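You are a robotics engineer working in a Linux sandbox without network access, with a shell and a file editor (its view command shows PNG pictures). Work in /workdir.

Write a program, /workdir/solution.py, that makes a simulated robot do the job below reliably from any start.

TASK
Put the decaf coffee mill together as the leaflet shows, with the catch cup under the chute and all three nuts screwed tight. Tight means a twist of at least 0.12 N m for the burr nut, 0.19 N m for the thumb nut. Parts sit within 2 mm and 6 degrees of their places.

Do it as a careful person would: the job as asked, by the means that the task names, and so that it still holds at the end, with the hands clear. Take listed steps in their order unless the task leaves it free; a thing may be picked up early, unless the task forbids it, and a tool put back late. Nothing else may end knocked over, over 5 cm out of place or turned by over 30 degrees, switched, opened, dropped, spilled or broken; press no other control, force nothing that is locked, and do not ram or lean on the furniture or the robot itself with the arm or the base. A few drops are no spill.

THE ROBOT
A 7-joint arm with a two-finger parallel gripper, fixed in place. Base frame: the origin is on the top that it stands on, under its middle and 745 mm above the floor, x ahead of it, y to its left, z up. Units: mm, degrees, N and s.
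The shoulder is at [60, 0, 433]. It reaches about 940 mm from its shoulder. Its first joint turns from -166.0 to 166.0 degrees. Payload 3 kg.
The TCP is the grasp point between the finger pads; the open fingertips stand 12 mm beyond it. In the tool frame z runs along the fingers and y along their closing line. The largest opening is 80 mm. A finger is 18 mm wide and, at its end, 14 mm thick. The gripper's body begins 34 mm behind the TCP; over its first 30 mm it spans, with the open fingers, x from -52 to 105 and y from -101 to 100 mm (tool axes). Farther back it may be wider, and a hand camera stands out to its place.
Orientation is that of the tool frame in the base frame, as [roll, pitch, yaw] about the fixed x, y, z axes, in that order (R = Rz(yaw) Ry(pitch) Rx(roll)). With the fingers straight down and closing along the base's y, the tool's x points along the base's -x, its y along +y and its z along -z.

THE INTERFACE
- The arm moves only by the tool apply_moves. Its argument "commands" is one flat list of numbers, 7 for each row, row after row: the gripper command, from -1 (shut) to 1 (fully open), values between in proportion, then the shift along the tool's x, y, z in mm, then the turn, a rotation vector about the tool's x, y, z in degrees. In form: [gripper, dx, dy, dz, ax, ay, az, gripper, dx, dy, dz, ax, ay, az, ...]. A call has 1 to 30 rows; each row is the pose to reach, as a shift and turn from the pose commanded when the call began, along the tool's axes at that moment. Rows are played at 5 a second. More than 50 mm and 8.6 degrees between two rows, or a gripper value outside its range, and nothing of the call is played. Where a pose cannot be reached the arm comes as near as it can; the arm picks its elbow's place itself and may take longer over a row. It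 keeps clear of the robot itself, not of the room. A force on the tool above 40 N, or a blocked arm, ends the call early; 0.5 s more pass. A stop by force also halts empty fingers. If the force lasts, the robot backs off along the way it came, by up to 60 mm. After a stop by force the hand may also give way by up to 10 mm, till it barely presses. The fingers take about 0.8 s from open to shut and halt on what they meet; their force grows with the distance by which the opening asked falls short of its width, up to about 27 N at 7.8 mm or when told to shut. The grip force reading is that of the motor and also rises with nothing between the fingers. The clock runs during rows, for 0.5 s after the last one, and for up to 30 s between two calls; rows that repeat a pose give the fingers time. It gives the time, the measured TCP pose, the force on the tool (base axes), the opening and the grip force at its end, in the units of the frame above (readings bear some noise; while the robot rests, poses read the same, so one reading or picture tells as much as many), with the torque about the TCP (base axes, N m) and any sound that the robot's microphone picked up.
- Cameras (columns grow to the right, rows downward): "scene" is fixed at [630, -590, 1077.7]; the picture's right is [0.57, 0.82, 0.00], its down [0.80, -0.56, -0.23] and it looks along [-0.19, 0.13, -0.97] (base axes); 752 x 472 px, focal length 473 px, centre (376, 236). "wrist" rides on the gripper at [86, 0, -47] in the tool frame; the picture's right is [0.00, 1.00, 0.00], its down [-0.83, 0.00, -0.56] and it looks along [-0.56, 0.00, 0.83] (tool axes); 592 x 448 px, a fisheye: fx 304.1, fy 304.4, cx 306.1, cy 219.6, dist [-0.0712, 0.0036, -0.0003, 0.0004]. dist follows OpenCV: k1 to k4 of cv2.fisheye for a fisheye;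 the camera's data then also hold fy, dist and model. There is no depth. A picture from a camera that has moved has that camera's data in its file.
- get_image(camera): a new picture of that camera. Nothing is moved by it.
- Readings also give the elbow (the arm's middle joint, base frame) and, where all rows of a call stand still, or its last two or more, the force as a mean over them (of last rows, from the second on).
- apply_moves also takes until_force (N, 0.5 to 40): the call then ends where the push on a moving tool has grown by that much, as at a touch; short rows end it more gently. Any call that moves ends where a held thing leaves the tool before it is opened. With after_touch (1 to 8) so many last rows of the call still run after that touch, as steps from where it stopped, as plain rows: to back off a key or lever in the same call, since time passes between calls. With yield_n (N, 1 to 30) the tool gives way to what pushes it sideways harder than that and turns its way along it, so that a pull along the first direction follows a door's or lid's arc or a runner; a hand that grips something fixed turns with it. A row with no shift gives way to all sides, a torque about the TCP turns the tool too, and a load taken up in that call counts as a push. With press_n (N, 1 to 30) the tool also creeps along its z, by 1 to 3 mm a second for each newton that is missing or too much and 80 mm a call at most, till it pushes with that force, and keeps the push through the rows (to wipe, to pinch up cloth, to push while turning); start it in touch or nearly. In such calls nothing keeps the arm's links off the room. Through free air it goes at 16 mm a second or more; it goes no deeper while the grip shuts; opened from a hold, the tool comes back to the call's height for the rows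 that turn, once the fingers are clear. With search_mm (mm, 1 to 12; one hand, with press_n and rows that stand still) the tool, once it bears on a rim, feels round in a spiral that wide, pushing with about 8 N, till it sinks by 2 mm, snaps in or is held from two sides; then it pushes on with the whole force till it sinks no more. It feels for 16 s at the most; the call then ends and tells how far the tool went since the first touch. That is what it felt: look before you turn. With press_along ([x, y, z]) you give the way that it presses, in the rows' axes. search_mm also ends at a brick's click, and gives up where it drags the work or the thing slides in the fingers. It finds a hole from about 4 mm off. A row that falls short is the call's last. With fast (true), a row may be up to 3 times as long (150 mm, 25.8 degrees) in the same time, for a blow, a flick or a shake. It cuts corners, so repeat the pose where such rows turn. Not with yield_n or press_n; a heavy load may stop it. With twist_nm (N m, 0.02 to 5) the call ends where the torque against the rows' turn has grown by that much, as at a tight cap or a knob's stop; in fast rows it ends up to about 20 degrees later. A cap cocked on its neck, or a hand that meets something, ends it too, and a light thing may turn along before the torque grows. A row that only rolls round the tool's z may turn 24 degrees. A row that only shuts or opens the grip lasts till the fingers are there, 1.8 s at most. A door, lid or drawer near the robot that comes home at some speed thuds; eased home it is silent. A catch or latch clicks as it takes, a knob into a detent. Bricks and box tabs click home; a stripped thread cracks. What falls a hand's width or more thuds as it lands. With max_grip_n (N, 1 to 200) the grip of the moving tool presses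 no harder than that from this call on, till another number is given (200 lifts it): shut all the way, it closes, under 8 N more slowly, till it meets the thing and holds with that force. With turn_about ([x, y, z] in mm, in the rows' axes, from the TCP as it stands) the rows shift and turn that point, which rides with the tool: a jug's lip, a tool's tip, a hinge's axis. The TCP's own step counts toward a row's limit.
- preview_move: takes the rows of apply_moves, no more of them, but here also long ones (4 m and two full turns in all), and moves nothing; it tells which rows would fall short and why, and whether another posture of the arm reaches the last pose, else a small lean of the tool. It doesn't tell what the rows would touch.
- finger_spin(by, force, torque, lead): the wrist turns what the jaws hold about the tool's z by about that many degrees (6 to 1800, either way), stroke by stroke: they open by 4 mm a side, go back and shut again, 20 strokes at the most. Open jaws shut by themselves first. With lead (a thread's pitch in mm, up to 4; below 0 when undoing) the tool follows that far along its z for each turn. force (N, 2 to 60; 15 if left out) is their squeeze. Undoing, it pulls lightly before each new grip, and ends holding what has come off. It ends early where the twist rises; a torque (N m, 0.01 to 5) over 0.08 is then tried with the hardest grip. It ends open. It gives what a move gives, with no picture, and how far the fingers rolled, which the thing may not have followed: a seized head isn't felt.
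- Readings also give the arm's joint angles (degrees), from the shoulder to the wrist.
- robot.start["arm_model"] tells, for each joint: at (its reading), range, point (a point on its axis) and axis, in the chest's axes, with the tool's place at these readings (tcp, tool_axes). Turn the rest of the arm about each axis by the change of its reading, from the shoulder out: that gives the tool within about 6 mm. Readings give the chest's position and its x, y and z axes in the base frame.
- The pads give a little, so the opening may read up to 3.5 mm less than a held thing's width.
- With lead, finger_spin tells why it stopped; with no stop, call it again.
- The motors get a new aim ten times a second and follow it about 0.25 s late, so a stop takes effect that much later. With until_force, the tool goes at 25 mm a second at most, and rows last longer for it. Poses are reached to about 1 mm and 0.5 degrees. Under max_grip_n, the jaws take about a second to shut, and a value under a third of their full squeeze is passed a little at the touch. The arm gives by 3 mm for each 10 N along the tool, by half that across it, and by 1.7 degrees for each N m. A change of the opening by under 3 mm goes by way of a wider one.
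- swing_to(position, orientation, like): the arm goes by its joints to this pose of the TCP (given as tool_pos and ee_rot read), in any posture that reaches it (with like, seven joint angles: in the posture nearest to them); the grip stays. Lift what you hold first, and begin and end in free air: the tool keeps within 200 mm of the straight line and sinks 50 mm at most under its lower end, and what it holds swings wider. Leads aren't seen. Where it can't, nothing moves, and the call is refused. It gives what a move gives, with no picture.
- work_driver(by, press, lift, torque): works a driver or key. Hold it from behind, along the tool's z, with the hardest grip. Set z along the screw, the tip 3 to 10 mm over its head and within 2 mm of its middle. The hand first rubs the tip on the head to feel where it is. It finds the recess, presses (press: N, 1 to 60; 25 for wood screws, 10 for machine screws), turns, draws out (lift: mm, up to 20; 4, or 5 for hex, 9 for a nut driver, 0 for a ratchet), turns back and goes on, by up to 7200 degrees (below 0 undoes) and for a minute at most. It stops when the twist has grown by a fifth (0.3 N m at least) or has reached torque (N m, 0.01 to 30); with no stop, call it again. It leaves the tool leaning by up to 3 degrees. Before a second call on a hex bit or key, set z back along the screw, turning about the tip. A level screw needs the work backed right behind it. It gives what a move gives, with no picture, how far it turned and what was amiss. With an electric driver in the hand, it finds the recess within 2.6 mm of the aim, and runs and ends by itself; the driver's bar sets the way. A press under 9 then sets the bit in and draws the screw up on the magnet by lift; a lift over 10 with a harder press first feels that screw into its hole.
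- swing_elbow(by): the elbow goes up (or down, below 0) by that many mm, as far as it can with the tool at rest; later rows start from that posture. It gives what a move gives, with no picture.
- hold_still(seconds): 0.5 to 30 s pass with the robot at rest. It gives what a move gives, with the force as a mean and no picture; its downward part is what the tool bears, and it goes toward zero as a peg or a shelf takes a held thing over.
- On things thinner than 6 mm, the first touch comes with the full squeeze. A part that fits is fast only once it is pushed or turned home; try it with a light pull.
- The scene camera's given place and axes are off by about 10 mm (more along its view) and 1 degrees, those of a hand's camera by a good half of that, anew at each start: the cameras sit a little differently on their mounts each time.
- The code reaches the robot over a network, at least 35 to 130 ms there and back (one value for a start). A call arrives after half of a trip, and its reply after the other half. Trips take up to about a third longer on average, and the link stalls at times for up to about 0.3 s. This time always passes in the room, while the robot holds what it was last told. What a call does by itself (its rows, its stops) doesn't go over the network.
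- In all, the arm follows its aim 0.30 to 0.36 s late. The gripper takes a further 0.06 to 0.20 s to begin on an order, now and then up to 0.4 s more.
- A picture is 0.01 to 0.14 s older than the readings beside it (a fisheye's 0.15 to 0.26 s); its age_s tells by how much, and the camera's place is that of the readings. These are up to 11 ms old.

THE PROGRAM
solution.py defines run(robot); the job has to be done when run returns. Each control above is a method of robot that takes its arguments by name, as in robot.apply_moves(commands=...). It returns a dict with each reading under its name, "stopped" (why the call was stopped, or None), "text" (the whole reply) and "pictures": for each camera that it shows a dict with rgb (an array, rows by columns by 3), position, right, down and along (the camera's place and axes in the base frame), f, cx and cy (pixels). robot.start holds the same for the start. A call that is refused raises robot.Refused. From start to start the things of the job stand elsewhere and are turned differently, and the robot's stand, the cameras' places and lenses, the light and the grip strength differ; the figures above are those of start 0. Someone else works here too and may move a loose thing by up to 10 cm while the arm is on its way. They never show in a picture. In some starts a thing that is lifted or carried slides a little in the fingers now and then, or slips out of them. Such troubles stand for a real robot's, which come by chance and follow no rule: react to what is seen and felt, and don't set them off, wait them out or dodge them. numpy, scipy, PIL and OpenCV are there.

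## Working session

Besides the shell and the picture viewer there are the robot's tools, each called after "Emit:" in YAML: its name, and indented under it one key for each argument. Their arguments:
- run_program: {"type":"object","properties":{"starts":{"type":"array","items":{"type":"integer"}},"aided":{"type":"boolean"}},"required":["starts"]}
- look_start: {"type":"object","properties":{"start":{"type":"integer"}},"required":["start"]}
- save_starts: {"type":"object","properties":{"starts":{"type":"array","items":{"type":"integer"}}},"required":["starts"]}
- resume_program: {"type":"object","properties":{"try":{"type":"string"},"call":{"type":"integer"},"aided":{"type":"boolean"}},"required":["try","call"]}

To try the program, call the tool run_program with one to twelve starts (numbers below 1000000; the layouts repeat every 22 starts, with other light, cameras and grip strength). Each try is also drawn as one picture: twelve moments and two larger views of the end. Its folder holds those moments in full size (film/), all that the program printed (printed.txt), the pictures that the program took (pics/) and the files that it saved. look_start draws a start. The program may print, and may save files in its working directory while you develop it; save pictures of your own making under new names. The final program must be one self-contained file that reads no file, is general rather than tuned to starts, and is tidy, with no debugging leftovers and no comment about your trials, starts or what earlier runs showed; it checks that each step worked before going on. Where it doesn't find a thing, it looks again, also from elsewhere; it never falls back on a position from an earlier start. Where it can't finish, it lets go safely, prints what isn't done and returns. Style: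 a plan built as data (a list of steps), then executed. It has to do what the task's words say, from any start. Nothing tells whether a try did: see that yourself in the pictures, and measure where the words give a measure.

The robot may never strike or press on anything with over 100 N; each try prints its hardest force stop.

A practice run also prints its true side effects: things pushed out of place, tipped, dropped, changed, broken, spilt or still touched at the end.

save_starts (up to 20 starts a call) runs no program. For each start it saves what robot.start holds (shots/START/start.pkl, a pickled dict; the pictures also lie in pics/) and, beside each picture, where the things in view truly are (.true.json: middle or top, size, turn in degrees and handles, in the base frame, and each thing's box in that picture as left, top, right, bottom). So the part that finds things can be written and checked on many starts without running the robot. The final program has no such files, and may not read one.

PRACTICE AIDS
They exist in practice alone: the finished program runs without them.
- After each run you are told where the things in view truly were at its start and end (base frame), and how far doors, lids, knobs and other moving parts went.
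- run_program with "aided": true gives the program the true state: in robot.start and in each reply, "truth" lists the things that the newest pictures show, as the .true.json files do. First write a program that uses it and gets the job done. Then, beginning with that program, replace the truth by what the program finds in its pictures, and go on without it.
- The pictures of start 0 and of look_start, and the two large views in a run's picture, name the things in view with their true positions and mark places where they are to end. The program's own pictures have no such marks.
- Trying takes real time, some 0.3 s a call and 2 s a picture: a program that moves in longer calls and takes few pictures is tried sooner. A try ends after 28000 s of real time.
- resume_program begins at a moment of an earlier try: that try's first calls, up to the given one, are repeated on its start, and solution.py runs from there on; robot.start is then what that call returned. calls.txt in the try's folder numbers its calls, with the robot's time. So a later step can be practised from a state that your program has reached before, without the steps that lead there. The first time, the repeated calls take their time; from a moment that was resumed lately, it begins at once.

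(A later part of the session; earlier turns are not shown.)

```bash
cd /workdir; ls; wc -l src/*.py dev/*.py; ls runs | head -50
```

```text
dev
pics
runs
shots
solution.py
src
start0
v
   204 src/a_geometry.py
    53 src/b_models.py
   271 src/d_sight.py
   170 src/f_arm.py
   180 src/g_cell.py
     5 dev/build.py
    27 dev/data.py
    21 dev/h_log.py
     8 dev/h_survey.py
    12 dev/m1.py
    17 dev/m2.py
    25 dev/m3.py
    38 dev/m4.py
    12 dev/m5.py
    17 dev/m6.py
   100 dev/meas.py
   878 dev/mill.py
    40 dev/mini.py
    10 dev/t1.py
     3 dev/t2.py
    12 dev/tile.py
  2103 total
002_start1
004_start7
005_start11
006_start16
007_start16
007_start7
007_start8
008_start0
008_start1
008_start10
008_start12
008_start2
008_start3
008_start4
008_start5
008_start6
008_start9
009_start11
009_start13
009_start14
009_start15
009_start17
009_start18
009_start19
009_start20
009_start21
```

```bash
cd /workdir; cat src/a_geometry.py src/b_models.py
```

```text
"""Puts the decaf coffee mill together.

Every thing has a small geometric model. Its outline is fitted to the hand camera's pictures to
tell where it lies, on the table or in the fingers; the same models keep the arm clear of things.
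Lengths are in mm; a pose is a 4 x 4 matrix.
"""
import itertools
from dataclasses import dataclass, field

import cv2
import numpy as np
from scipy import ndimage
from scipy.optimize import linear_sum_assignment
from scipy.sparse.csgraph import dijkstra
from scipy.spatial.transform import Rotation

X, Y, Z = np.eye(3)


# ---------------------------------------------------------------------------------------------
# Geometry
# ---------------------------------------------------------------------------------------------

def norm(v):
    return np.sqrt(np.sum(np.square(v), axis=-1))


def unit(v):
    return np.asarray(v, float) / np.maximum(norm(v), 1e-12)[..., None]


def angle_between(a, b):
    return np.degrees(np.arccos(np.clip(np.sum(unit(a) * unit(b), axis=-1), -1, 1)))


def heading(degrees):
    a = np.radians(degrees)
    return np.stack([np.cos(a), np.sin(a), 0 * a], axis=-1)


def bearing(v):
    return np.degrees(np.arctan2(v[1], v[0]))


def pose(place=(0, 0, 0), axes=None):
    result = np.eye(4)
    result[:3, 3] = place
    if axes is not None:
        result[:3, :3] = axes
    return result


def turn(axis, degrees=1.0):
    return pose(axes=Rotation.from_rotvec(np.multiply(axis, degrees), degrees=True).as_matrix())


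def inverse(frame):
    return pose(-frame[:3, :3].T @ frame[:3, 3], frame[:3, :3].T)


def carry(frame, points):
    return np.asarray(points) @ frame[:3, :3].T + frame[:3, 3]


def into(frame, points):
    return (np.asarray(points) - frame[:3, 3]) @ frame[:3, :3]


def nudge(six):
    """The pose given by a shift and a rotation vector in degrees."""
    return pose(six[:3]) @ turn(six[3:])


def offset(start, end):
    """The shift and rotation vector that lead from one pose to another, in the first one's axes."""
    step = inverse(start) @ end
    return np.r_[step[:3, 3], Rotation.from_matrix(step[:3, :3]).as_rotvec(degrees=True)]


def aligning(a, b):
    """The shortest turn that takes direction a to direction b."""
    axis = np.cross(a, b)
    if norm(axis) < 1e-9:
        axis = np.cross(a, X if abs(a[0]) < 0.9 else Y)
    return turn(unit(axis), angle_between(a, b))


def spaced(length, step):
    count = max(int(round(length / step)), 1)
    return (np.arange(count) + 0.5) / count


class Round:
    """A solid of revolution about z. Its profile of (radius, height) runs anticlockwise."""

    def __init__(self, profile, at=(0, 0, 0), frame=None):
        self.frame = pose(at) if frame is None else frame
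        self.start = np.array(profile, float)
        self.run = np.roll(self.start, -1, axis=0) - self.start
        self.radius = self.start[:, 0].max()
        self.low, self.high = self.start[:, 1].min(), self.start[:, 1].max()
        self.middle = carry(self.frame, [0, 0, (self.low + self.high) / 2])
        self.reach = np.hypot(self.radius, (self.high - self.low) / 2)

    def edges(self, eye, step):
        """Points and directions along the rims and along the flanks' silhouettes."""
        eye = into(self.frame, eye)
        points, along = [], []
        for (r, z), (dr, dz) in zip(self.start, self.run):
            if r > 0:
                out = heading(360 * spaced(max(2 * np.pi * r, 8 * step), step))
                points.append(r * out + z * Z)
                along.append(np.cross(Z, out))
            if dz > 0 and r + dr / 2 > 0:
                cosine = (r + dr / dz * (eye[2] - z)) / max(norm(eye[:2]), 1e-6)
                if abs(cosine) < 0.98:
                    for side in (-1, 1):
                        out = heading(bearing(eye) + side * np.degrees(np.arccos(cosine)))
                        line = dr * out + dz * Z
                        share = spaced(norm(line), step)[:, None]
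                        points.append(r * out + z * Z + share * line)
                        along.append(np.tile(unit(line), (len(share), 1)))
        return carry(self.frame, np.vstack(points)), np.vstack(along) @ self.frame[:3, :3].T

    def hit(self, eye, rays):
        """How many of its own lengths each ray from the eye runs before it meets the solid."""
        eye, rays = into(self.frame, eye), rays @ self.frame[:3, :3]
        (r, z), (dr, dz) = self.start.T[..., None], self.run.T[..., None]
        flat = dz == 0
        slope = dr / np.where(flat, 1, dz)
        r0, r1 = r + slope * (eye[2] - z), slope * rays[:, 2]
        aa, ab, bb = np.sum(rays[:, :2] ** 2, axis=1), rays[:, :2] @ eye[:2], eye[:2] @ eye[:2]
        a, b, c = aa - r1 * r1, ab - r0 * r1, bb - r0 * r0
        with np.errstate(all="ignore"):
            root = np.sqrt(b * b - a * c)
            t = np.where(flat, (z - eye[2]) / rays[:, 2], np.stack([-b - root, -b + root]) / a)
            share = np.where(flat, (np.sqrt(aa * t * t + 2 * ab * t + bb) - r) / dr,
                             (eye[2] + t * rays[:, 2] - z) / dz)
            return np.where((share >= 0) & (share <= 1) & (t > 0), t, np.inf).min(axis=(0, 1))

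    def distance(self, points):
        """Distance from the surface, below zero inside."""
        local = into(self.frame, points)
        r = norm(local[:, :2]) - self.start[:, :1]
        z = local[:, 2] - self.start[:, 1:]
        dr, dz = self.run.T[..., None]
        share = np.clip((r * dr + z * dz) / (dr * dr + dz * dz), 0, 1)
        skin = self.start[:, 0] + self.run[:, 0] / 2 > 0
        gap = np.hypot(r - share * dr, z - share * dz)[skin].min(axis=0)
        crossings = ((z >= 0) != (z >= dz)) & ((r * dz - z * dr) * dz < 0)
        return np.where(crossings.sum(axis=0) % 2, -gap, gap)


def cylinder(radius, low, high, at=(0, 0, 0), frame=None):
    return Round([(0, low), (radius, low), (radius, high), (0, high)], at, frame)


def tube(inner, outer, low, high, at=(0, 0, 0)):
    return Round([(inner, low), (outer, low), (outer, high), (inner, high)], at)


class Box:
    """A block between two corners, with round holes (x, y, radius) drawn on its top."""

    def __init__(self, low, high, frame=np.eye(4), holes=()):
        self.frame = frame @ pose(np.add(low, high) / 2)
        self.half = np.abs(np.subtract(high, low)) / 2
        self.middle, self.reach, self.holes = self.frame[:3, 3], norm(self.half), holes

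    def edges(self, eye, step):
        points, along = [], []
        for k, a, b in itertools.product(range(3), (-1, 1), (-1, 1)):
            share = 2 * spaced(2 * self.half[k], step)[:, None] - 1
            points.append((np.roll([0, a, b], k) + share * np.roll(X, k)) * self.half)
            along.append(np.tile(np.roll(X, k), (len(share), 1)))
        for x, y, r in self.holes:
            out = heading(360 * spaced(max(2 * np.pi * r, 8 * step), step))
            points.append(r * out + (x, y, self.half[2]))
            along.append(np.cross(Z, out))
        return carry(self.frame, np.vstack(points)), np.vstack(along) @ self.frame[:3, :3].T

    def hit(self, eye, rays):
        eye, rays = into(self.frame, eye), rays @ self.frame[:3, :3] + 1e-12
        a, b = (-self.half - eye) / rays, (self.half - eye) / rays
        enter, leave = np.minimum(a, b).max(axis=1), np.maximum(a, b).min(axis=1)
        return np.where((enter < leave) & (enter > 0), enter, np.inf)

    def distance(self, points):
        gap = np.abs(into(self.frame, points)) - self.half
        return norm(np.maximum(gap, 0)) + np.minimum(gap.max(axis=1), 0)


def hidden(solids, eye, points):
    """Which points the solids hide from the eye."""
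    rays = points - eye
    first = np.min([solid.hit(eye, rays) for solid in solids], axis=0)
    return (1 - first) * norm(rays) > 0.4


def outline(solids, eye, step):
    """The edges of the solids that the eye sees: points and directions."""
    points, along = map(np.vstack, zip(*[solid.edges(eye, step) for solid in solids]))
    seen = ~hidden(solids, eye, points)
    return points[seen], along[seen]


# ---------------------------------------------------------------------------------------------
# Models of the things
# ---------------------------------------------------------------------------------------------

# The mill's frame: the origin is on the table under the shaft, x runs along the board, and the
# cup stands toward -y.
BOARD_TOP, BASE_TOP, DECK_TOP, BOSS_TOP, SHAFT_TOP, POST_TOP = 12, 24, 120, 125, 176, 187
POST_X, CUP_Y = 44, -72
BOARD_MIDDLE, BOARD_HALF = np.array([0, -70, 0]), np.array([349, 149, 0])


def stud(x, top):
    return Round([(0, DECK_TOP), (4, DECK_TOP), (3.9, top - 1.7), (2.9, top), (0, top)], (x, 0, 0))


BOARD = [Box(BOARD_MIDDLE - BOARD_HALF, BOARD_MIDDLE + BOARD_HALF + BOARD_TOP * Z)]
PEGS = [cylinder(radius, BOARD_TOP, top, (x, y, 0)) for x, y, radius, top in (
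    (-125, 0, 3.5, 22), (-125, -70, 3.5, 24), (-125, -140, 3.5, 20), (125, -75, 3.5, 28),
    (185, -75, 3.5, 28), (125, -145, 3.5, 20), (185, -145, 3.5, 20), (285, 10, 12.5, 20))]
RESTS = [Box((x - 4, -15, BOARD_TOP), (x + 4, 35, 24)) for x in (135, 195)]
MILL = [
    Box((-59.7, -111.5, BOARD_TOP), (59.7, 49.7, BASE_TOP)),
    tube(27, 30.6, BASE_TOP, 27, (0, CUP_Y, 0)),
    cylinder(37.9, BASE_TOP, 112.5),
    Box((-57.4, -35.5, 112.5), (57.4, 35.5, DECK_TOP - 0.6)),
    cylinder(22.7, DECK_TOP, BOSS_TOP - 0.3),
    stud(0, SHAFT_TOP), stud(-POST_X, POST_TOP), stud(POST_X, POST_TOP),
    Box((11, -35.7, DECK_TOP), (16, -30.7, 129)), Box((-16, -35.7, DECK_TOP), (-11, -30.7, 129)),
]
SWITCH = [Box((36, -10, 60), (46, 10, 100))]
LEAFLET = [Box((-210, 0, 0), (210, 303, -3), pose((0, -96, 3)) @ turn(X, 60))]
ROBOT_PLATE = [Box((-187, -122, 66), (161, 222, 100)), cylinder(112, 0, 66)]
ROBOT_TRUNK = [Round([(0, 100), (76, 100), (62, 240), (62, 480), (0, 480)], (60, 0, 0)),
               Box((-100, -97, 100), (90, 97, 130)), cylinder(45, 100, 1200, (-140, 175, 0))]

# In the tool's frame.
HAND_CAMERA = pose((86, 0, -47), np.array([[0, 1, 0], [-0.8273, 0, -0.5618], [-0.5618, 0, 0.8273]]).T)
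HAND_BODY = [Box((-22, -101, -34), (22, 101, -48)), Box((-31, -103, -48), (31, 103, -108)),
             Box((-53, -18, -46), (-31, 18, -104)), Box((74, -16, -49), (108, 16, -84)),
             Box((31, -8, -68), (80, 8, -108))]


def fingers(opening):
    """Pad, crank and root of each finger."""
    solids = []
    for side in (turn(Z, 0), turn(Z, 180)):
        face = side @ pose((0, opening / 2, 0))
        solids += [Box((-9, 0, -6), (9, 14.5, 12), face),
                   Box((-10, -4, 0), (10, 3.5, -21), face @ pose((0, 12, -6)) @ turn(X, 31)),
                   Box((-10.5, 11, -22), (10.5, 26.5, -34), face)]
    return solids
```

```bash
cd /workdir; cat src/d_sight.py
```

```text
# ---------------------------------------------------------------------------------------------
# Pictures, and fitting models to them
# ---------------------------------------------------------------------------------------------

def sample(image, pixels):
    """The image between its pixels."""
    flat = np.clip(pixels.reshape(len(pixels), -1, 2), -9999, 9999).astype(np.float32)
    values = cv2.remap(image, flat, None, cv2.INTER_LINEAR)
    return values.reshape(pixels.shape[:-1] + image.shape[2:])


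class View:
    """A picture with its camera. `mount` corrects the place that the robot gives for the camera."""

    BINS = 8

    def __init__(self, picture, mount=np.eye(4), opening=80):
        self.rgb = np.ascontiguousarray(picture["rgb"], np.uint8)
        self.size = np.array(self.rgb.shape[1::-1])
        axes = np.array([picture["right"], picture["down"], picture["along"]], float).T
        self.given = pose(picture["position"], Rotation.from_matrix(axes).as_matrix())
        self.focal = np.array([picture["f"], picture.get("fy", picture["f"])])
        self.centre = np.array([picture["cx"], picture["cy"]])
        self.bend = np.r_[picture["dist"][::-1], 1] if "dist" in picture else None
        self.tool = self.given @ inverse(HAND_CAMERA)
        self.opening = opening
        self.edge_maps = {}
        self.remount(mount)

    def remount(self, mount):
        self.frame = self.given @ mount
        self.eye = self.frame[:3, 3]
        grid = np.mgrid[1.5:self.size[1]:4, 1.5:self.size[0]:4][::-1].transpose(1, 2, 0)
        free = np.ones(grid.shape[:2], bool)
        if self.bend is not None:
            far = into(self.tool, self.eye + 500 * self.rays(grid.reshape(-1, 2)))
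            hand = hidden(fingers(self.opening) + HAND_BODY[:1], into(self.tool, self.eye), far)
            free = ~hand.reshape(free.shape) & (norm(grid - self.centre) < 0.97 * self.focal[0])
        free = cv2.resize(free.astype(np.uint8), tuple(self.size), interpolation=cv2.INTER_NEAREST)
        self.free = cv2.erode(free, np.ones((9, 9)), borderValue=0)

    def project(self, points, frame=None):
        local = into(self.frame if frame is None else frame, points)
        if self.bend is None:
            scale = 1 / np.maximum(local[..., 2], 1e-3)
        else:
            across = np.maximum(norm(local[..., :2]), 1e-9)
            theta = np.minimum(np.arctan2(across, local[..., 2]), 1.5)
            scale = theta * np.polyval(self.bend, theta * theta) / across
        return local[..., :2] * scale[..., None] * self.focal + self.centre

    def rays(self, pixels):
        flat = (pixels - self.centre) / self.focal
        out = np.maximum(norm(flat), 1e-9)
        theta = np.arctan(out)
        for _ in range(0 if self.bend is None else 8):
            theta = out / np.polyval(self.bend, theta * theta)
        local = np.concatenate([flat * (np.sin(theta) / out)[..., None], np.cos(theta)[..., None]], -1)
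        return local @ self.frame[:3, :3].T

    def index(self, pixels):
        column, row = np.moveaxis(np.clip(pixels + 0.5, 0, self.size - 1).astype(np.int32), -1, 0)
        return row, column

    def shows(self, points, screens=()):
        """Which points are in the picture, hidden neither by the hand nor by the screening bodies."""
        seen = self.free[self.index(self.project(points))] > 0
        for body in screens:
            seen[seen] = ~body.hides(self.eye, points[seen])
        return seen

    def grain(self, point):
        """The size of a pixel at that point."""
        return norm(point - self.eye) / self.focal[0]

    def trace(self, body, spacing, screens=()):
        """A body's visible outline: its points, their pixels and the normals in the picture."""
        step = spacing * self.grain(body.middle)
        points, along = outline(body.solids, into(body.frame, self.eye), step)
        points, along = carry(body.frame, points), along @ body.frame[:3, :3].T
        seen = self.shows(points, screens)
        points, along = points[seen], along[seen]
        pixels = self.project(points)
        return points, pixels, unit(self.project(points + 0.1 * along) - pixels)[:, ::-1] * (1, -1)

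    def edge_map(self, slack):
        """For each direction, how clearly an edge runs within `slack` pixels, from 0 to 255."""
        if slack not in self.edge_maps:
            image = cv2.GaussianBlur(self.rgb.astype(np.float32), (0, 0), 0.7)
            dx, dy = (cv2.Scharr(image, -1, *order) / 32 for order in ((1, 0), (0, 1)))
            level = 1.5 + cv2.blur(image.mean(axis=2), (5, 5)) / 40
            strongest = np.sqrt(np.sum(dx * dx + dy * dy, axis=2)) + 1e-3
            crisp = np.clip(strongest / cv2.dilate(strongest, np.ones((3, 3))), 0, 1) ** 4
            excess = np.maximum(strongest - 0.5 * cv2.blur(np.minimum(strongest, 3 * level), (9, 9)), 0)
            clear = crisp * excess ** 2 / (excess ** 2 + level ** 2)
            maps = []
            for way in heading(180 * np.arange(self.BINS) / self.BINS).astype(np.float32):
                agree = np.clip(norm(dx * way[0] + dy * way[1]) / strongest / 0.97, 0, 1) ** 8
                wide = cv2.dilate(255 * clear * agree, np.ones((2 * slack + 1,) * 2))
                maps.append(cv2.GaussianBlur(wide, (0, 0), 0.4 + 0.4 * slack).astype(np.uint8))
            self.edge_maps[slack] = np.array(maps)
        return self.edge_maps[slack]

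    def edge_votes(self, body, shifts, slack, spacing, screens=()):
        """The edge evidence summed along the body's outline for each shift, and the most possible."""
        points, pixels, normals = self.trace(body, spacing, screens)
        bins = np.round(bearing(normals.T) * self.BINS / 180).astype(int) % self.BINS
        if body.reach < 0.3 * norm(body.middle - self.eye):
            moved = self.project(body.middle + shifts) - self.project(body.middle)
            pixels = pixels.astype(np.float32) + moved[:, None].astype(np.float32)
        else:
            pixels = self.project(points + shifts[:, None])
        return self.edge_map(slack)[(bins, *self.index(pixels))].sum(axis=1) / 255, len(points)

    def nearest_edges(self, pixels, normals, span):
        """How far along each normal the likeliest edge lies, and a weight for how clear it is."""
        steps = np.arange(-span - 1, span + 1.01, 0.5)
        line = pixels[:, None] + steps[:, None] * normals[:, None]
        side = (normals[:, ::-1] * (1, -1))[:, None]
        image = self.rgb.astype(np.float32)
        profile = np.mean([sample(image, line + k * side) for k in (-1.2, 0, 1.2)], axis=0)
        profile = ndimage.gaussian_filter1d(profile, 0.8, axis=1, mode="nearest")
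        slope = norm(profile[:, 2:] - profile[:, :-2])
        peak = (slope[:, 1:-1] >= slope[:, 2:]) & (slope[:, 1:-1] > slope[:, :-2])
        merit = peak * np.sqrt(slope[:, 1:-1]) * np.exp(-0.5 * (steps[2:-2] / (0.6 * span)) ** 2)
        best, rows = merit.argmax(axis=1), np.arange(len(pixels))
        before, top, after = (slope[rows, best + k] for k in range(3))
        shift = np.clip(0.25 * (before - after) / np.minimum(before - 2 * top + after, -1e-6), -0.5, 0.5)
        level = 1.5 + profile.mean(axis=(1, 2)) / 40
        return steps[best + 2] + shift, peak.any(axis=1) * np.clip((top / level - 0.6) / 1.5, 0, 1)


@dataclass(eq=False)
class Body:
    """Solids at a pose in the base frame."""
    solids: list
    frame: np.ndarray = field(default_factory=lambda: np.eye(4))

    def __post_init__(self):
        self.middles = carry(self.frame, [solid.middle for solid in self.solids])
        self.reaches = np.array([solid.reach for solid in self.solids])
        self.middle = self.middles[0]
        self.reach = np.max(norm(self.middles - self.middle) + self.reaches)

    def hides(self, eye, points):
        rays, toward = unit(points - eye), self.middles - eye
        miss = np.sum(toward ** 2, axis=1) - np.maximum(rays @ toward.T, 0) ** 2
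        near = [solid for solid, met in zip(self.solids, (miss < self.reaches ** 2).any(axis=0)) if met]
        if not near:
            return np.zeros(len(points), bool)
        return hidden(near, into(self.frame, eye), into(self.frame, points))

    def clearance(self, points, radii, enough):
        """The least gap between the body and the balls, or `enough` if that is less."""
        low, high = points.min(axis=0), points.max(axis=0)
        apart = norm(self.middles - np.clip(self.middles, low, high)) - self.reaches - radii.max()
        for k in np.flatnonzero(apart < enough):
            near = norm(points - self.middles[k]) - radii < self.reaches[k] + enough
            if near.any():
                gaps = self.solids[k].distance(into(self.frame, points[near])) - radii[near]
                enough = min(enough, gaps.min())
        return enough


def edge_score(views, body, shifts=np.zeros((1, 3)), slack=1, spacing=3, screens=()):
    """The share of the body's outline that the pictures show as edges, for each shift."""
    votes, most = zip(*[view.edge_votes(body, shifts, slack, spacing, screens) for view in views])
    return np.sum(votes, axis=0) / (sum(most) + 30 / spacing)


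def edge_equations(view, body, span, screens=(), spacing=2.5):
    """For the outline's points: how many pixels each lies off its edge, how that changes as the
    point moves, and its weight."""
    points, pixels, normals = view.trace(body, spacing, screens)
    if not len(points):
        return points, points, np.zeros(0), np.zeros(0)
    slopes = np.stack([np.sum((view.project(points + 0.01 * axis) - pixels) * normals, axis=1)
                       for axis in (X, Y, Z)], axis=1) / 0.01
    return (points, slopes, *view.nearest_edges(pixels, normals, span))


def motion_terms(frame, points, slopes):
    """The same slopes for a shift and a turn (degrees) in the axes of a frame."""
    slopes = slopes @ frame[:3, :3]
    return np.hstack([slopes, np.radians(np.cross(into(frame, points), slopes))])


def robust_step(terms, misses, weights, scale, stiffness, strain=0):
    """The step that cancels the misses, with no regard to outliers, held back by springs."""
    step = np.zeros(terms.shape[1])
    for widen in (3, 2, 1.5, 1, 1, 1):
        trust = weights / (1 + ((misses - terms @ step) / (widen * scale)) ** 2) ** 2
        step = np.linalg.solve(terms.T @ (terms * trust[:, None]) + np.diag(stiffness),
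                               terms.T @ (trust * misses) - stiffness * strain)
    return step


def calibrate(views, mill, mount, spans):
    """Fits the mill's pose and the hand camera's mount together."""
    for span in spans:
        rows = []
        for view, solids in itertools.product(views, (MILL, BOARD)):
            screens = [Body(MILL, mill), Body(ROBOT_PLATE)] if solids is BOARD else []
            points, slopes, misses, weights = edge_equations(view, Body(solids, mill), span, screens, 4)
            rows.append((np.hstack([motion_terms(mill, points, slopes)[:, [0, 1, 5]],
                                    -motion_terms(view.frame, points, slopes)]), misses, weights))
        terms, misses, weights = map(np.concatenate, zip(*rows))
        step = robust_step(terms, misses, weights, 0.25 * span, np.array([1, 1, 5, 5, 5, 5, 50, 50, 50]))
        mill, mount = mill @ pose((*step[:2], 0)) @ turn(Z, step[2]), mount @ nudge(step[3:])
        for view in views:
            view.remount(mount)
    return mill, mount


def lattice(*ranges):
    """All points with the given x, y and z."""
    return np.stack(np.meshgrid(*ranges, indexing="ij"), axis=-1).astype(float)


def find_board(views):
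    """The pose of the blue board's middle, up to a half turn; None if too little of it shows."""
    cell, half = 5, 1100
    ground = lattice(np.arange(-half, half + 1, cell), np.arange(-half, half + 1, cell), [BOARD_TOP])[:, :, 0]
    blue, seen = np.zeros((2, *ground.shape[:2]), np.float32)
    for view in views:
        at = view.index(view.project(ground))
        r, g, b = np.moveaxis(view.rgb[at].astype(float), -1, 0)
        weight = view.free[at] / view.grain(ground) ** 3
        blue += weight * ((b - r > 0.14 * (b + r) + 4) & (g > r * 1.15))
        seen += weight
    evidence = np.where(seen > 0, np.minimum(2 * blue / (seen + 1e-9), 1) - 0.3, 0).astype(np.float32)
    length, depth = (2 * BOARD_HALF[:2] // cell) | 1
    best, frame = 0.3, None
    for yaw in np.arange(0, 180, 1.0):
        at = (carry(turn(Z, yaw), ground)[..., 1::-1] + half) / cell
        score = cv2.blur(sample(evidence, at), (depth, length))
        if score.max() > best:
            best, frame = score.max(), turn(Z, yaw) @ pose(ground.reshape(-1, 3)[score.argmax()] * (1, 1, 0))
    return frame


def best_standing(views, solids, frame, xs, ys, yaws, slack, spacing):
    """The score and pose at which the solids match best, among shifts and turns on the table."""
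    shifts = lattice(xs, ys, [0]).reshape(-1, 3) @ frame[:3, :3].T
    found = []
    for yaw in yaws:
        scores = edge_score(views, Body(solids, frame @ turn(Z, yaw)), shifts, slack, spacing)
        found.append((scores.max(), pose(shifts[scores.argmax()]) @ frame @ turn(Z, yaw)))
    return max(found, key=lambda entry: entry[0])


def around(half, step):
    return np.arange(-round(half / step), round(half / step) + 1) * step


def find_mill(views, board):
    """The mill's rough pose on the board."""
    tries = [best_standing(views, MILL, board @ turn(Z, half_turn) @ pose(-BOARD_MIDDLE),
                           around(24, 4), around(24, 4), (-2, 0, 2), 3, 6) for half_turn in (0, 180)]
    return max(tries, key=lambda entry: entry[0])[1]


def find_leaflet(views, mill):
    """The score and pose of the leaflet that stands behind the board."""
    tries = [best_standing(views, LEAFLET, mill @ pose((x, 290, 0)), around(60, 10), around(130, 8),
                           around(30, 2), 3, 14) for x in around(480, 120)]
    tries = [best_standing(views, LEAFLET, frame, around(12, 2), around(12, 2), around(3, 0.5), 1, 8)
             for _, frame in tries]
    return max(tries, key=lambda entry: entry[0])
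```

```bash
cd /workdir; cat src/f_arm.py src/g_cell.py
```

```text
# ---------------------------------------------------------------------------------------------
# The arm: kinematics, free space and moves
# ---------------------------------------------------------------------------------------------

class Trouble(Exception):
    """Something did not go as planned."""


class Kinematics:
    """The arm's joints as robot.start describes them. All methods take many postures at once."""

    def __init__(self, start):
        model, chest = start["arm_model"], np.array(start["chest position"])
        self.at, (self.low, self.high) = np.array(model["at"]), np.array(model["range"]).T
        self.points, self.axes = np.array(model["point"]) + chest, unit(model["axis"])
        axes = Rotation.from_matrix(np.array(model["tool_axes"]).T).as_matrix()
        self.tool = pose(model["tcp"] + chest, axes)
        elbow, wrist, axis = self.points[3], self.points[4], self.axes
        balls = [(2, self.points[2] - k * axis[2], 70) for k in (0, 100)]
        balls += [(3, elbow + k * axis[3], 68) for k in (-55, 55)]
        balls += [(4, wrist - k * axis[4], 62) for k in (384, 300, 220)]
        balls += [(4, wrist - k * axis[4] + side * axis[5], 55) for k, out in ((150, 45), (75, 60), (0, 75))
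                  for side in (-out, out)]
        balls += [(5, wrist, 58)]
        balls += [(6, carry(self.tool, (x, 0, z)), r)
                  for x, z, r in ((0, -240, 52), (0, -195, 52), (0, -145, 48), (-55, -130, 34))]
        self.ball_links, self.ball_points, self.ball_radii = map(np.array, zip(*balls))

    def links(self, joints):
        """How each link has moved from the described posture."""
        joints = np.atleast_2d(joints)
        turns = Rotation.from_rotvec(((joints - self.at)[..., None] * self.axes).reshape(-1, 3), degrees=True)
        steps = np.tile(np.eye(4), (len(joints), 7, 1, 1))
        steps[..., :3, :3] = turns.as_matrix().reshape(-1, 7, 3, 3)
        steps[..., :3, 3] = self.points - np.einsum("njab,jb->nja", steps[..., :3, :3], self.points)
        for k in range(1, 7):
            steps[:, k] = steps[:, k - 1] @ steps[:, k]
        return steps

    def tools(self, joints):
        return self.links(joints)[:, 6] @ self.tool

    def balls(self, joints):
        links = self.links(joints)[:, self.ball_links]
        return np.einsum("njab,jb->nja", links[..., :3, :3], self.ball_points) + links[..., :3, 3]

    def solve(self, tools, seeds=None, margin=5):
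        """Postures with the elbow up for the tool poses, and which of them reach their pose."""
        tools = np.asarray(tools).reshape(-1, 4, 4)
        if seeds is None:
            seeds = np.tile([0, 20, 0, 115, 0, 55, 0.0], (len(tools), 1))
            seeds[:, 0] = bearing((tools[:, :3, 3] - 200 * tools[:, :3, 2] - self.points[0]).T)
            yaw = np.degrees(np.arctan2(tools[:, 1, 0] + tools[:, 0, 1], tools[:, 0, 0] - tools[:, 1, 1]))
            mid_roll = (self.low[6] + self.high[6]) / 2
            seeds[:, 6] = (seeds[:, 0] - yaw - mid_roll) % 360 - 180 + mid_roll
        low, high = self.low + margin, self.high - margin
        joints = np.clip(np.broadcast_to(seeds, (len(tools), 7)), low, high)
        for ease in [1.0] * 22 + [0.0] * 8:
            links = self.links(joints)
            now = links[:, 6] @ self.tool
            twist = Rotation.from_matrix(tools[:, :3, :3] @ now[:, :3, :3].transpose(0, 2, 1)).as_rotvec()
            miss = np.hstack([tools[:, :3, 3] - now[:, :3, 3], 300 * twist])
            axes = np.einsum("njab,jb->nja", links[..., :3, :3], self.axes)
            pivots = np.einsum("njab,jb->nja", links[..., :3, :3], self.points) + links[..., :3, 3]
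            terms = np.radians(np.concatenate([np.cross(axes, now[:, None, :3, 3] - pivots), 300 * axes], 2))
            springs = ease * np.array([0, 0, 0.03, 0, 0.006, 0, 0])
            matrix = terms @ terms.transpose(0, 2, 1) + np.diag(springs + 0.03)
            pull = terms @ miss[..., None] - (springs * joints)[..., None]
            step = np.linalg.solve(matrix, pull)[..., 0]
            stuck = ((joints <= low) & (step < 0)) | ((joints >= high) & (step > 0))
            step = np.linalg.solve(matrix + 1e6 * stuck[..., None] * np.eye(7), pull)[..., 0]
            joints = np.clip(joints + step / np.maximum(np.abs(step).max(axis=1) / 20, 1)[:, None], low, high)
        return joints, (norm(miss) < 0.5) & (np.abs(joints[:, 2]) < 70) & (joints[:, 3] > 36)

    def strain(self, joints):
        """Grows as a posture nears the joints' ends or leans the elbow."""
        room = np.minimum(joints - self.low, self.high - joints)
        room[..., 3] = np.minimum(room[..., 3], joints[..., 3] - 30)
        return (np.sum(np.maximum(1 - room / 20, 0) ** 2, axis=-1)
                + (joints[..., 2] / 40) ** 2 + (joints[..., 4] / 90) ** 2)


def skin(solids, step):
    """Points all over the solids' surfaces."""
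    points = []
    for solid in solids:
        if isinstance(solid, Box):
            grid = lattice(*[np.linspace(-1, 1, int(2 * half / step) + 2) for half in solid.half])
            local = grid[np.abs(grid).max(axis=-1) == 1] * solid.half
        else:
            local = np.vstack([r * heading(360 * spaced(2 * np.pi * r + 3 * step, step)) + z * Z
                               for start, run in zip(solid.start, solid.run)
                               for r, z in np.linspace(start, start + run, int(norm(run) / step) + 1, False)])
        points.append(carry(solid.frame, local))
    return np.vstack(points)


def hand_balls(opening, step):
    """The hand's surface as small balls, whose radius is the gap that it has to keep."""
    tips, body = skin(fingers(opening), step), skin(HAND_BODY, 1.5 * step + 3)
    return np.vstack([tips, body]), np.r_[np.full(len(tips), 0.8), np.full(len(body), 3.5)]


def clearance(bodies, frames, points, radii, enough):
    """The least gap between the bodies and the balls, which are put at each of the frames."""
    frames = np.asarray(frames).reshape(-1, 4, 4)
    radii = np.tile(np.broadcast_to(radii, len(points)), len(frames))
    points = (points @ frames[:, :3, :3].transpose(0, 2, 1) + frames[:, None, :3, 3]).reshape(-1, 3)
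    for body in bodies:
        enough = body.clearance(points, radii, enough)
        if enough < -5:
            break
    return enough


class Arm:
    """The robot's controls, with its latest readings."""

    def __init__(self, robot):
        self.robot = robot
        self.asked = 80
        self.read(robot.start)

    def read(self, reply):
        self.tool = pose(reply["tool_pos"], Rotation.from_euler("xyz", reply["ee_rot"], degrees=True).as_matrix())
        self.joints = np.array(reply["joint angles"])
        self.opening = reply["gripper_width"]
        self.force, self.torque = np.array(reply["contact_force"]), np.array(reply["wrist_torque"])
        self.stopped, self.text = reply["stopped"], reply["text"]

    def call(self, control, **arguments):
        try:
            self.read(getattr(self.robot, control)(**arguments))
        except self.robot.Refused as refusal:
            raise Trouble(f"{control} was refused: {refusal}") from refusal

    def play(self, steps, **options):
        rows = [[self.asked / 40 - 1, *step] for step in steps]
        self.call("apply_moves", commands=np.ravel(rows).tolist(), **options)

    def line(self, goal, pace=20, **options):
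        """Moves the tool straight to the goal, by about `pace` mm a row."""
        way = offset(self.tool, goal)
        count = int(np.clip(np.ceil(max(norm(way[:3]) / pace, norm(way[3:]) / 6)), 1, 30))
        self.play([way * (k + 1) / count for k in range(count)], **options)

    def settle(self, goal, within=0.25):
        """Works off what a move has left over."""
        for _ in range(3):
            way = offset(self.tool, goal)
            if norm(way[:3]) < within and norm(way[3:]) < 1.5 * within:
                break
            self.line(goal, 8)

    def swing(self, goal, joints):
        angles = Rotation.from_matrix(goal[:3, :3]).as_euler("xyz", degrees=True)
        self.call("swing_to", position=goal[:3, 3].tolist(), orientation=angles.tolist(), like=joints.tolist())

    def grip(self, opening, force=200):
        self.asked = float(np.clip(opening, 0, 80))
        self.play([np.zeros(6)] * 2, max_grip_n=force)

    def rest(self):
        self.call("hold_still", seconds=0.5)

    def picture(self, camera="wrist"):
        self.rest()
        return self.robot.get_image(camera=camera)["pictures"][camera]


# ---------------------------------------------------------------------------------------------
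# The workplace: what stands where, and how to get about in it
# ---------------------------------------------------------------------------------------------

class Workplace:
    """Knows the bodies around the arm, and takes the hand and its camera safely among them."""

    TRAVEL_GAP = 22

    def __init__(self, robot):
        self.arm = Arm(robot)
        self.kinematics = Kinematics(robot.start)
        self.mount = np.eye(4)
        self.mill = None
        self.table = Body([Box((-2000, -2000, -100), (2000, 2000, 0))])
        self.trunk = Body(ROBOT_TRUNK)
        self.fixed = [Body(ROBOT_PLATE)]
        self.unseen = [Body([Box((-2000, -2000, 0), (2000, 2000, 270))])]
        self.loose, self.built = [], []
        self.load = None

    def obstacles(self, but=()):
        bodies = [self.table, self.trunk] + self.fixed + self.unseen + self.built + self.loose
        return [body for body in bodies if body not in but]

    def screens(self, but=()):
        return [body for body in [self.trunk] + self.fixed + self.built + self.loose if body not in but]

    def arm_gap(self, joints):
        """The least gap round the links. They stay over the table and the robot's own plate, since
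        walls may stand anywhere else."""
        balls, radii = self.kinematics.balls(joints), self.kinematics.ball_radii
        outer = self.kinematics.ball_links >= 5
        gap = self.trunk.clearance(balls[:, outer].reshape(-1, 3), np.tile(radii[outer], len(balls)), 30) + 8
        gap = clearance(self.obstacles([self.trunk]), np.eye(4), balls.reshape(-1, 3), np.tile(radii, len(balls)), gap)
        if self.mill is not None:
            corners = into(self.mill, skin(ROBOT_PLATE[:1], 500))[:, :2]
            low, high = np.minimum(corners.min(axis=0), (-700, -600)), np.maximum(corners.max(axis=0), (640, 350))
            local = into(self.mill, balls)[..., :2]
            gap = min(gap, np.min(np.minimum(local - low, high - local).min(axis=2) - radii))
        return gap

    def travel_balls(self):
        points, radii = hand_balls(self.arm.opening, 10)
        if self.load is not None:
            held = carry(self.load.frame, skin(self.load.solids, 10))
            points, radii = np.vstack([points, held]), np.r_[radii, np.ones(len(held))]
        return points, radii

    def swing_is_free(self, start, end, balls, gap):
        count = int(np.abs((end - start) * (1, 1, 0.6, 1, 0.5, 0.5, 0.25)).sum() / 1.5) + 3
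        path = np.linspace(start, end, count)
        tools = self.kinematics.tools(path)
        places = tools[:, :3, 3]
        return (norm(places - np.linspace(places[0], places[-1], count)).max() < 130
                and places[:, 2].min() > places[[0, -1], 2].min() - 25
                and self.arm_gap(path[1:]) > 0
                and clearance(self.obstacles(), tools[1:], *balls, gap) >= gap)

    def waypoints(self, tool):
        """Poses over the given one, and nearer to the middle of the arm's reach."""
        out = (tool[:3, 3] - self.kinematics.points[0]) * (1, 1, 0)
        upright = aligning(tool[:3, 2], -Z)[:3, :3] @ tool[:3, :3]
        leans = [tool[:3, :3]] + [upright] * int(angle_between(tool[:3, 2], -Z) > 10)
        heights = [tool[2, 3] + 50] + [z for z in (190, 270, 340, 420) if z > tool[2, 3] + 80]
        return [pose((*(tool[:3, 3] + share * (520 - norm(out)) * unit(out))[:2], z), axes)
                for z in heights for share in (0, 0.2, 0.5, 1) for axes in leans]

    def route(self, goal, joints):
        """The postures of a short free way to the goal."""
        vias = self.waypoints(self.arm.tool) + self.waypoints(goal)
        vias += self.waypoints(self.kinematics.tools((self.arm.joints + joints) / 2)[0])
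        postures, reached = self.kinematics.solve(vias)
        nodes = np.vstack([self.arm.joints, joints, postures[reached]])
        tools = [self.arm.tool, goal] + list(np.array(vias)[reached])
        balls = self.travel_balls()
        gaps = [clearance(self.obstacles(), tool, *balls, self.TRAVEL_GAP + 4) - 4 for tool in tools]
        cost = 25 + norm((nodes[:, None] - nodes) * (1, 1, 1, 1, 0.6, 0.6, 0.4))
        cost[:, [k for k in range(2, len(nodes)) if gaps[k] < self.TRAVEL_GAP / 2 or self.arm_gap(nodes[k]) < 5]] = np.inf
        free = set()
        for _ in range(400):
            total, before = dijkstra(cost, indices=0, return_predecessors=True)
            if np.isinf(total[1]):
                break
            way = [1]
            while way[0]:
                way.insert(0, before[way[0]])
            for a, b in zip(way, way[1:]):
                if (a, b) not in free and not self.swing_is_free(nodes[a], nodes[b], balls, min(gaps[a], gaps[b])):
                    cost[a, b] = np.inf
                    break
                free.add((a, b))
            else:
                return [(tools[k], nodes[k]) for k in way[1:]]
        return None

    def travel(self, goal, joints):
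        route = self.route(goal, joints)
        if route is None:
            raise Trouble("there is no free way for the arm")
        for tool, posture in route:
            self.arm.swing(tool, posture)
            if self.arm.stopped:
                raise Trouble(f"the arm was stopped on its way: {self.arm.stopped}")

    def view(self):
        return View(self.arm.picture(), self.mount, self.arm.opening)

    def look_at(self, target, distance, earlier=(), slant=15, but=(), roll_apart=0):
        """A picture of the target from about that distance and slant, from another side than the
        earlier views."""
        options = list(itertools.product((1, 1.25, 1.6, 2.1), (0, 15, 30, 45), range(0, 360, 30), range(0, 360, 45)))
        far, lean, side, roll = np.array([o for o in options if o[1] or not o[2]], float).T
        back = np.sin(np.radians(lean))[:, None] * heading(side) + np.cos(np.radians(lean))[:, None] * Z
        right = unit(np.cross(heading(roll), back))
        cameras = np.tile(np.eye(4), (len(far), 1, 1))
        cameras[:, :3] = np.stack([right, np.cross(right, back), -back, target + distance * far[:, None] * back], 2)
        tools = cameras @ inverse(HAND_CAMERA)
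        joints, reached = self.kinematics.solve(tools)
        cost = (4 * (far - 1) + np.abs(lean - slant) / 30 + (angle_between(tools[:, :3, 2], -Z) / 45) ** 2
                + self.kinematics.strain(joints) + norm(joints - self.arm.joints) / 200)
        for view in earlier:
            cost += 4 * np.maximum(1 - angle_between(back, view.eye - target) / 40, 0)
            if roll_apart:
                cost += 3 * np.maximum(1 - angle_between(right, view.frame[:3, 0]) / roll_apart, 0)
        balls = self.travel_balls()
        tries = 0
        for k in sorted(np.flatnonzero(reached), key=cost.__getitem__):
            if (any(body.hides(cameras[k, :3, 3], target[None])[0] for body in self.screens(but))
                    or clearance(self.obstacles(), tools[k], *balls, 30) < 28 or self.arm_gap(joints[k]) < 15):
                continue
            try:
                self.travel(tools[k], joints[k])
                return self.view()
            except Trouble:
                tries += 1
                if tries == 4:
                    break
        return None

    def find_fixtures(self):
        """Finds the board with the mill and the leaflet, and how the hand camera sits."""
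        overview = [View(picture) for picture in self.arm.robot.start["pictures"].values()]
        board = find_board(overview)
        for side in (0, 50, -50, 100, -100):
            if board is None:
                overview += filter(None, [self.look_at(500 * heading(side), 450), View(self.arm.picture("scene"))])
                board = find_board(overview)
        if board is None:
            raise Trouble("the parts board was not found")
        views = []
        for x in (-200, 0, 200):
            views += filter(None, [self.look_at(carry(board, (x, 0, 0)), 430, views[-1:], roll_apart=60)])
        board = find_board(overview + views)
        if board is None or not views:
            raise Trouble("the parts board could not be looked at")
        self.mill, self.mount = calibrate(views, find_mill(views, board), self.mount, (8, 6, 4, 3, 2))
        self.fixed += [Body(BOARD, self.mill), Body(PEGS + RESTS, self.mill), Body(MILL + SWITCH, self.mill)]
        for x in (-250, 50):
            views += filter(None, [self.look_at(carry(self.mill, (x, 170, 100)), 380, slant=25)])
        score, leaflet = find_leaflet(views, self.mill)
        behind = Body([Box((-520, 130, 0), (100, 400, 270))], self.mill)
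        self.fixed.append(Body(LEAFLET, leaflet) if score > 0.3 else behind)
        self.unseen = [Body([Box((-2000, -2000, 0), (2000, 2000, 95))])]
        close = []
        for _ in range(4):
            close += filter(None, [self.look_at(carry(self.mill, (0, -10, 140)), 190, close, 30, self.fixed, 90)])
        self.mill, self.mount = calibrate(views + close, self.mill, self.mount, (5, 3, 2, 2, 1.5, 1.5))
        if edge_score(close, Body(MILL, self.mill))[0] < 0.3:
            raise Trouble("the mill was not found")
        self.fixed[1:4] = [Body(body.solids, self.mill) for body in self.fixed[1:4]]
        return views + close

    def survey(self):
        """Pictures of the whole board and the table round it."""
        stations = [(x, -190) for x in around(360, 180)] + [(x, 70) for x in (400, 270, 130, -130, -270, -400)]
        views = [self.look_at(carry(self.mill, (x, y, 30)), 240, slant=10) for x, y in stations + [(0, 120)]]
        return list(filter(None, views))
```

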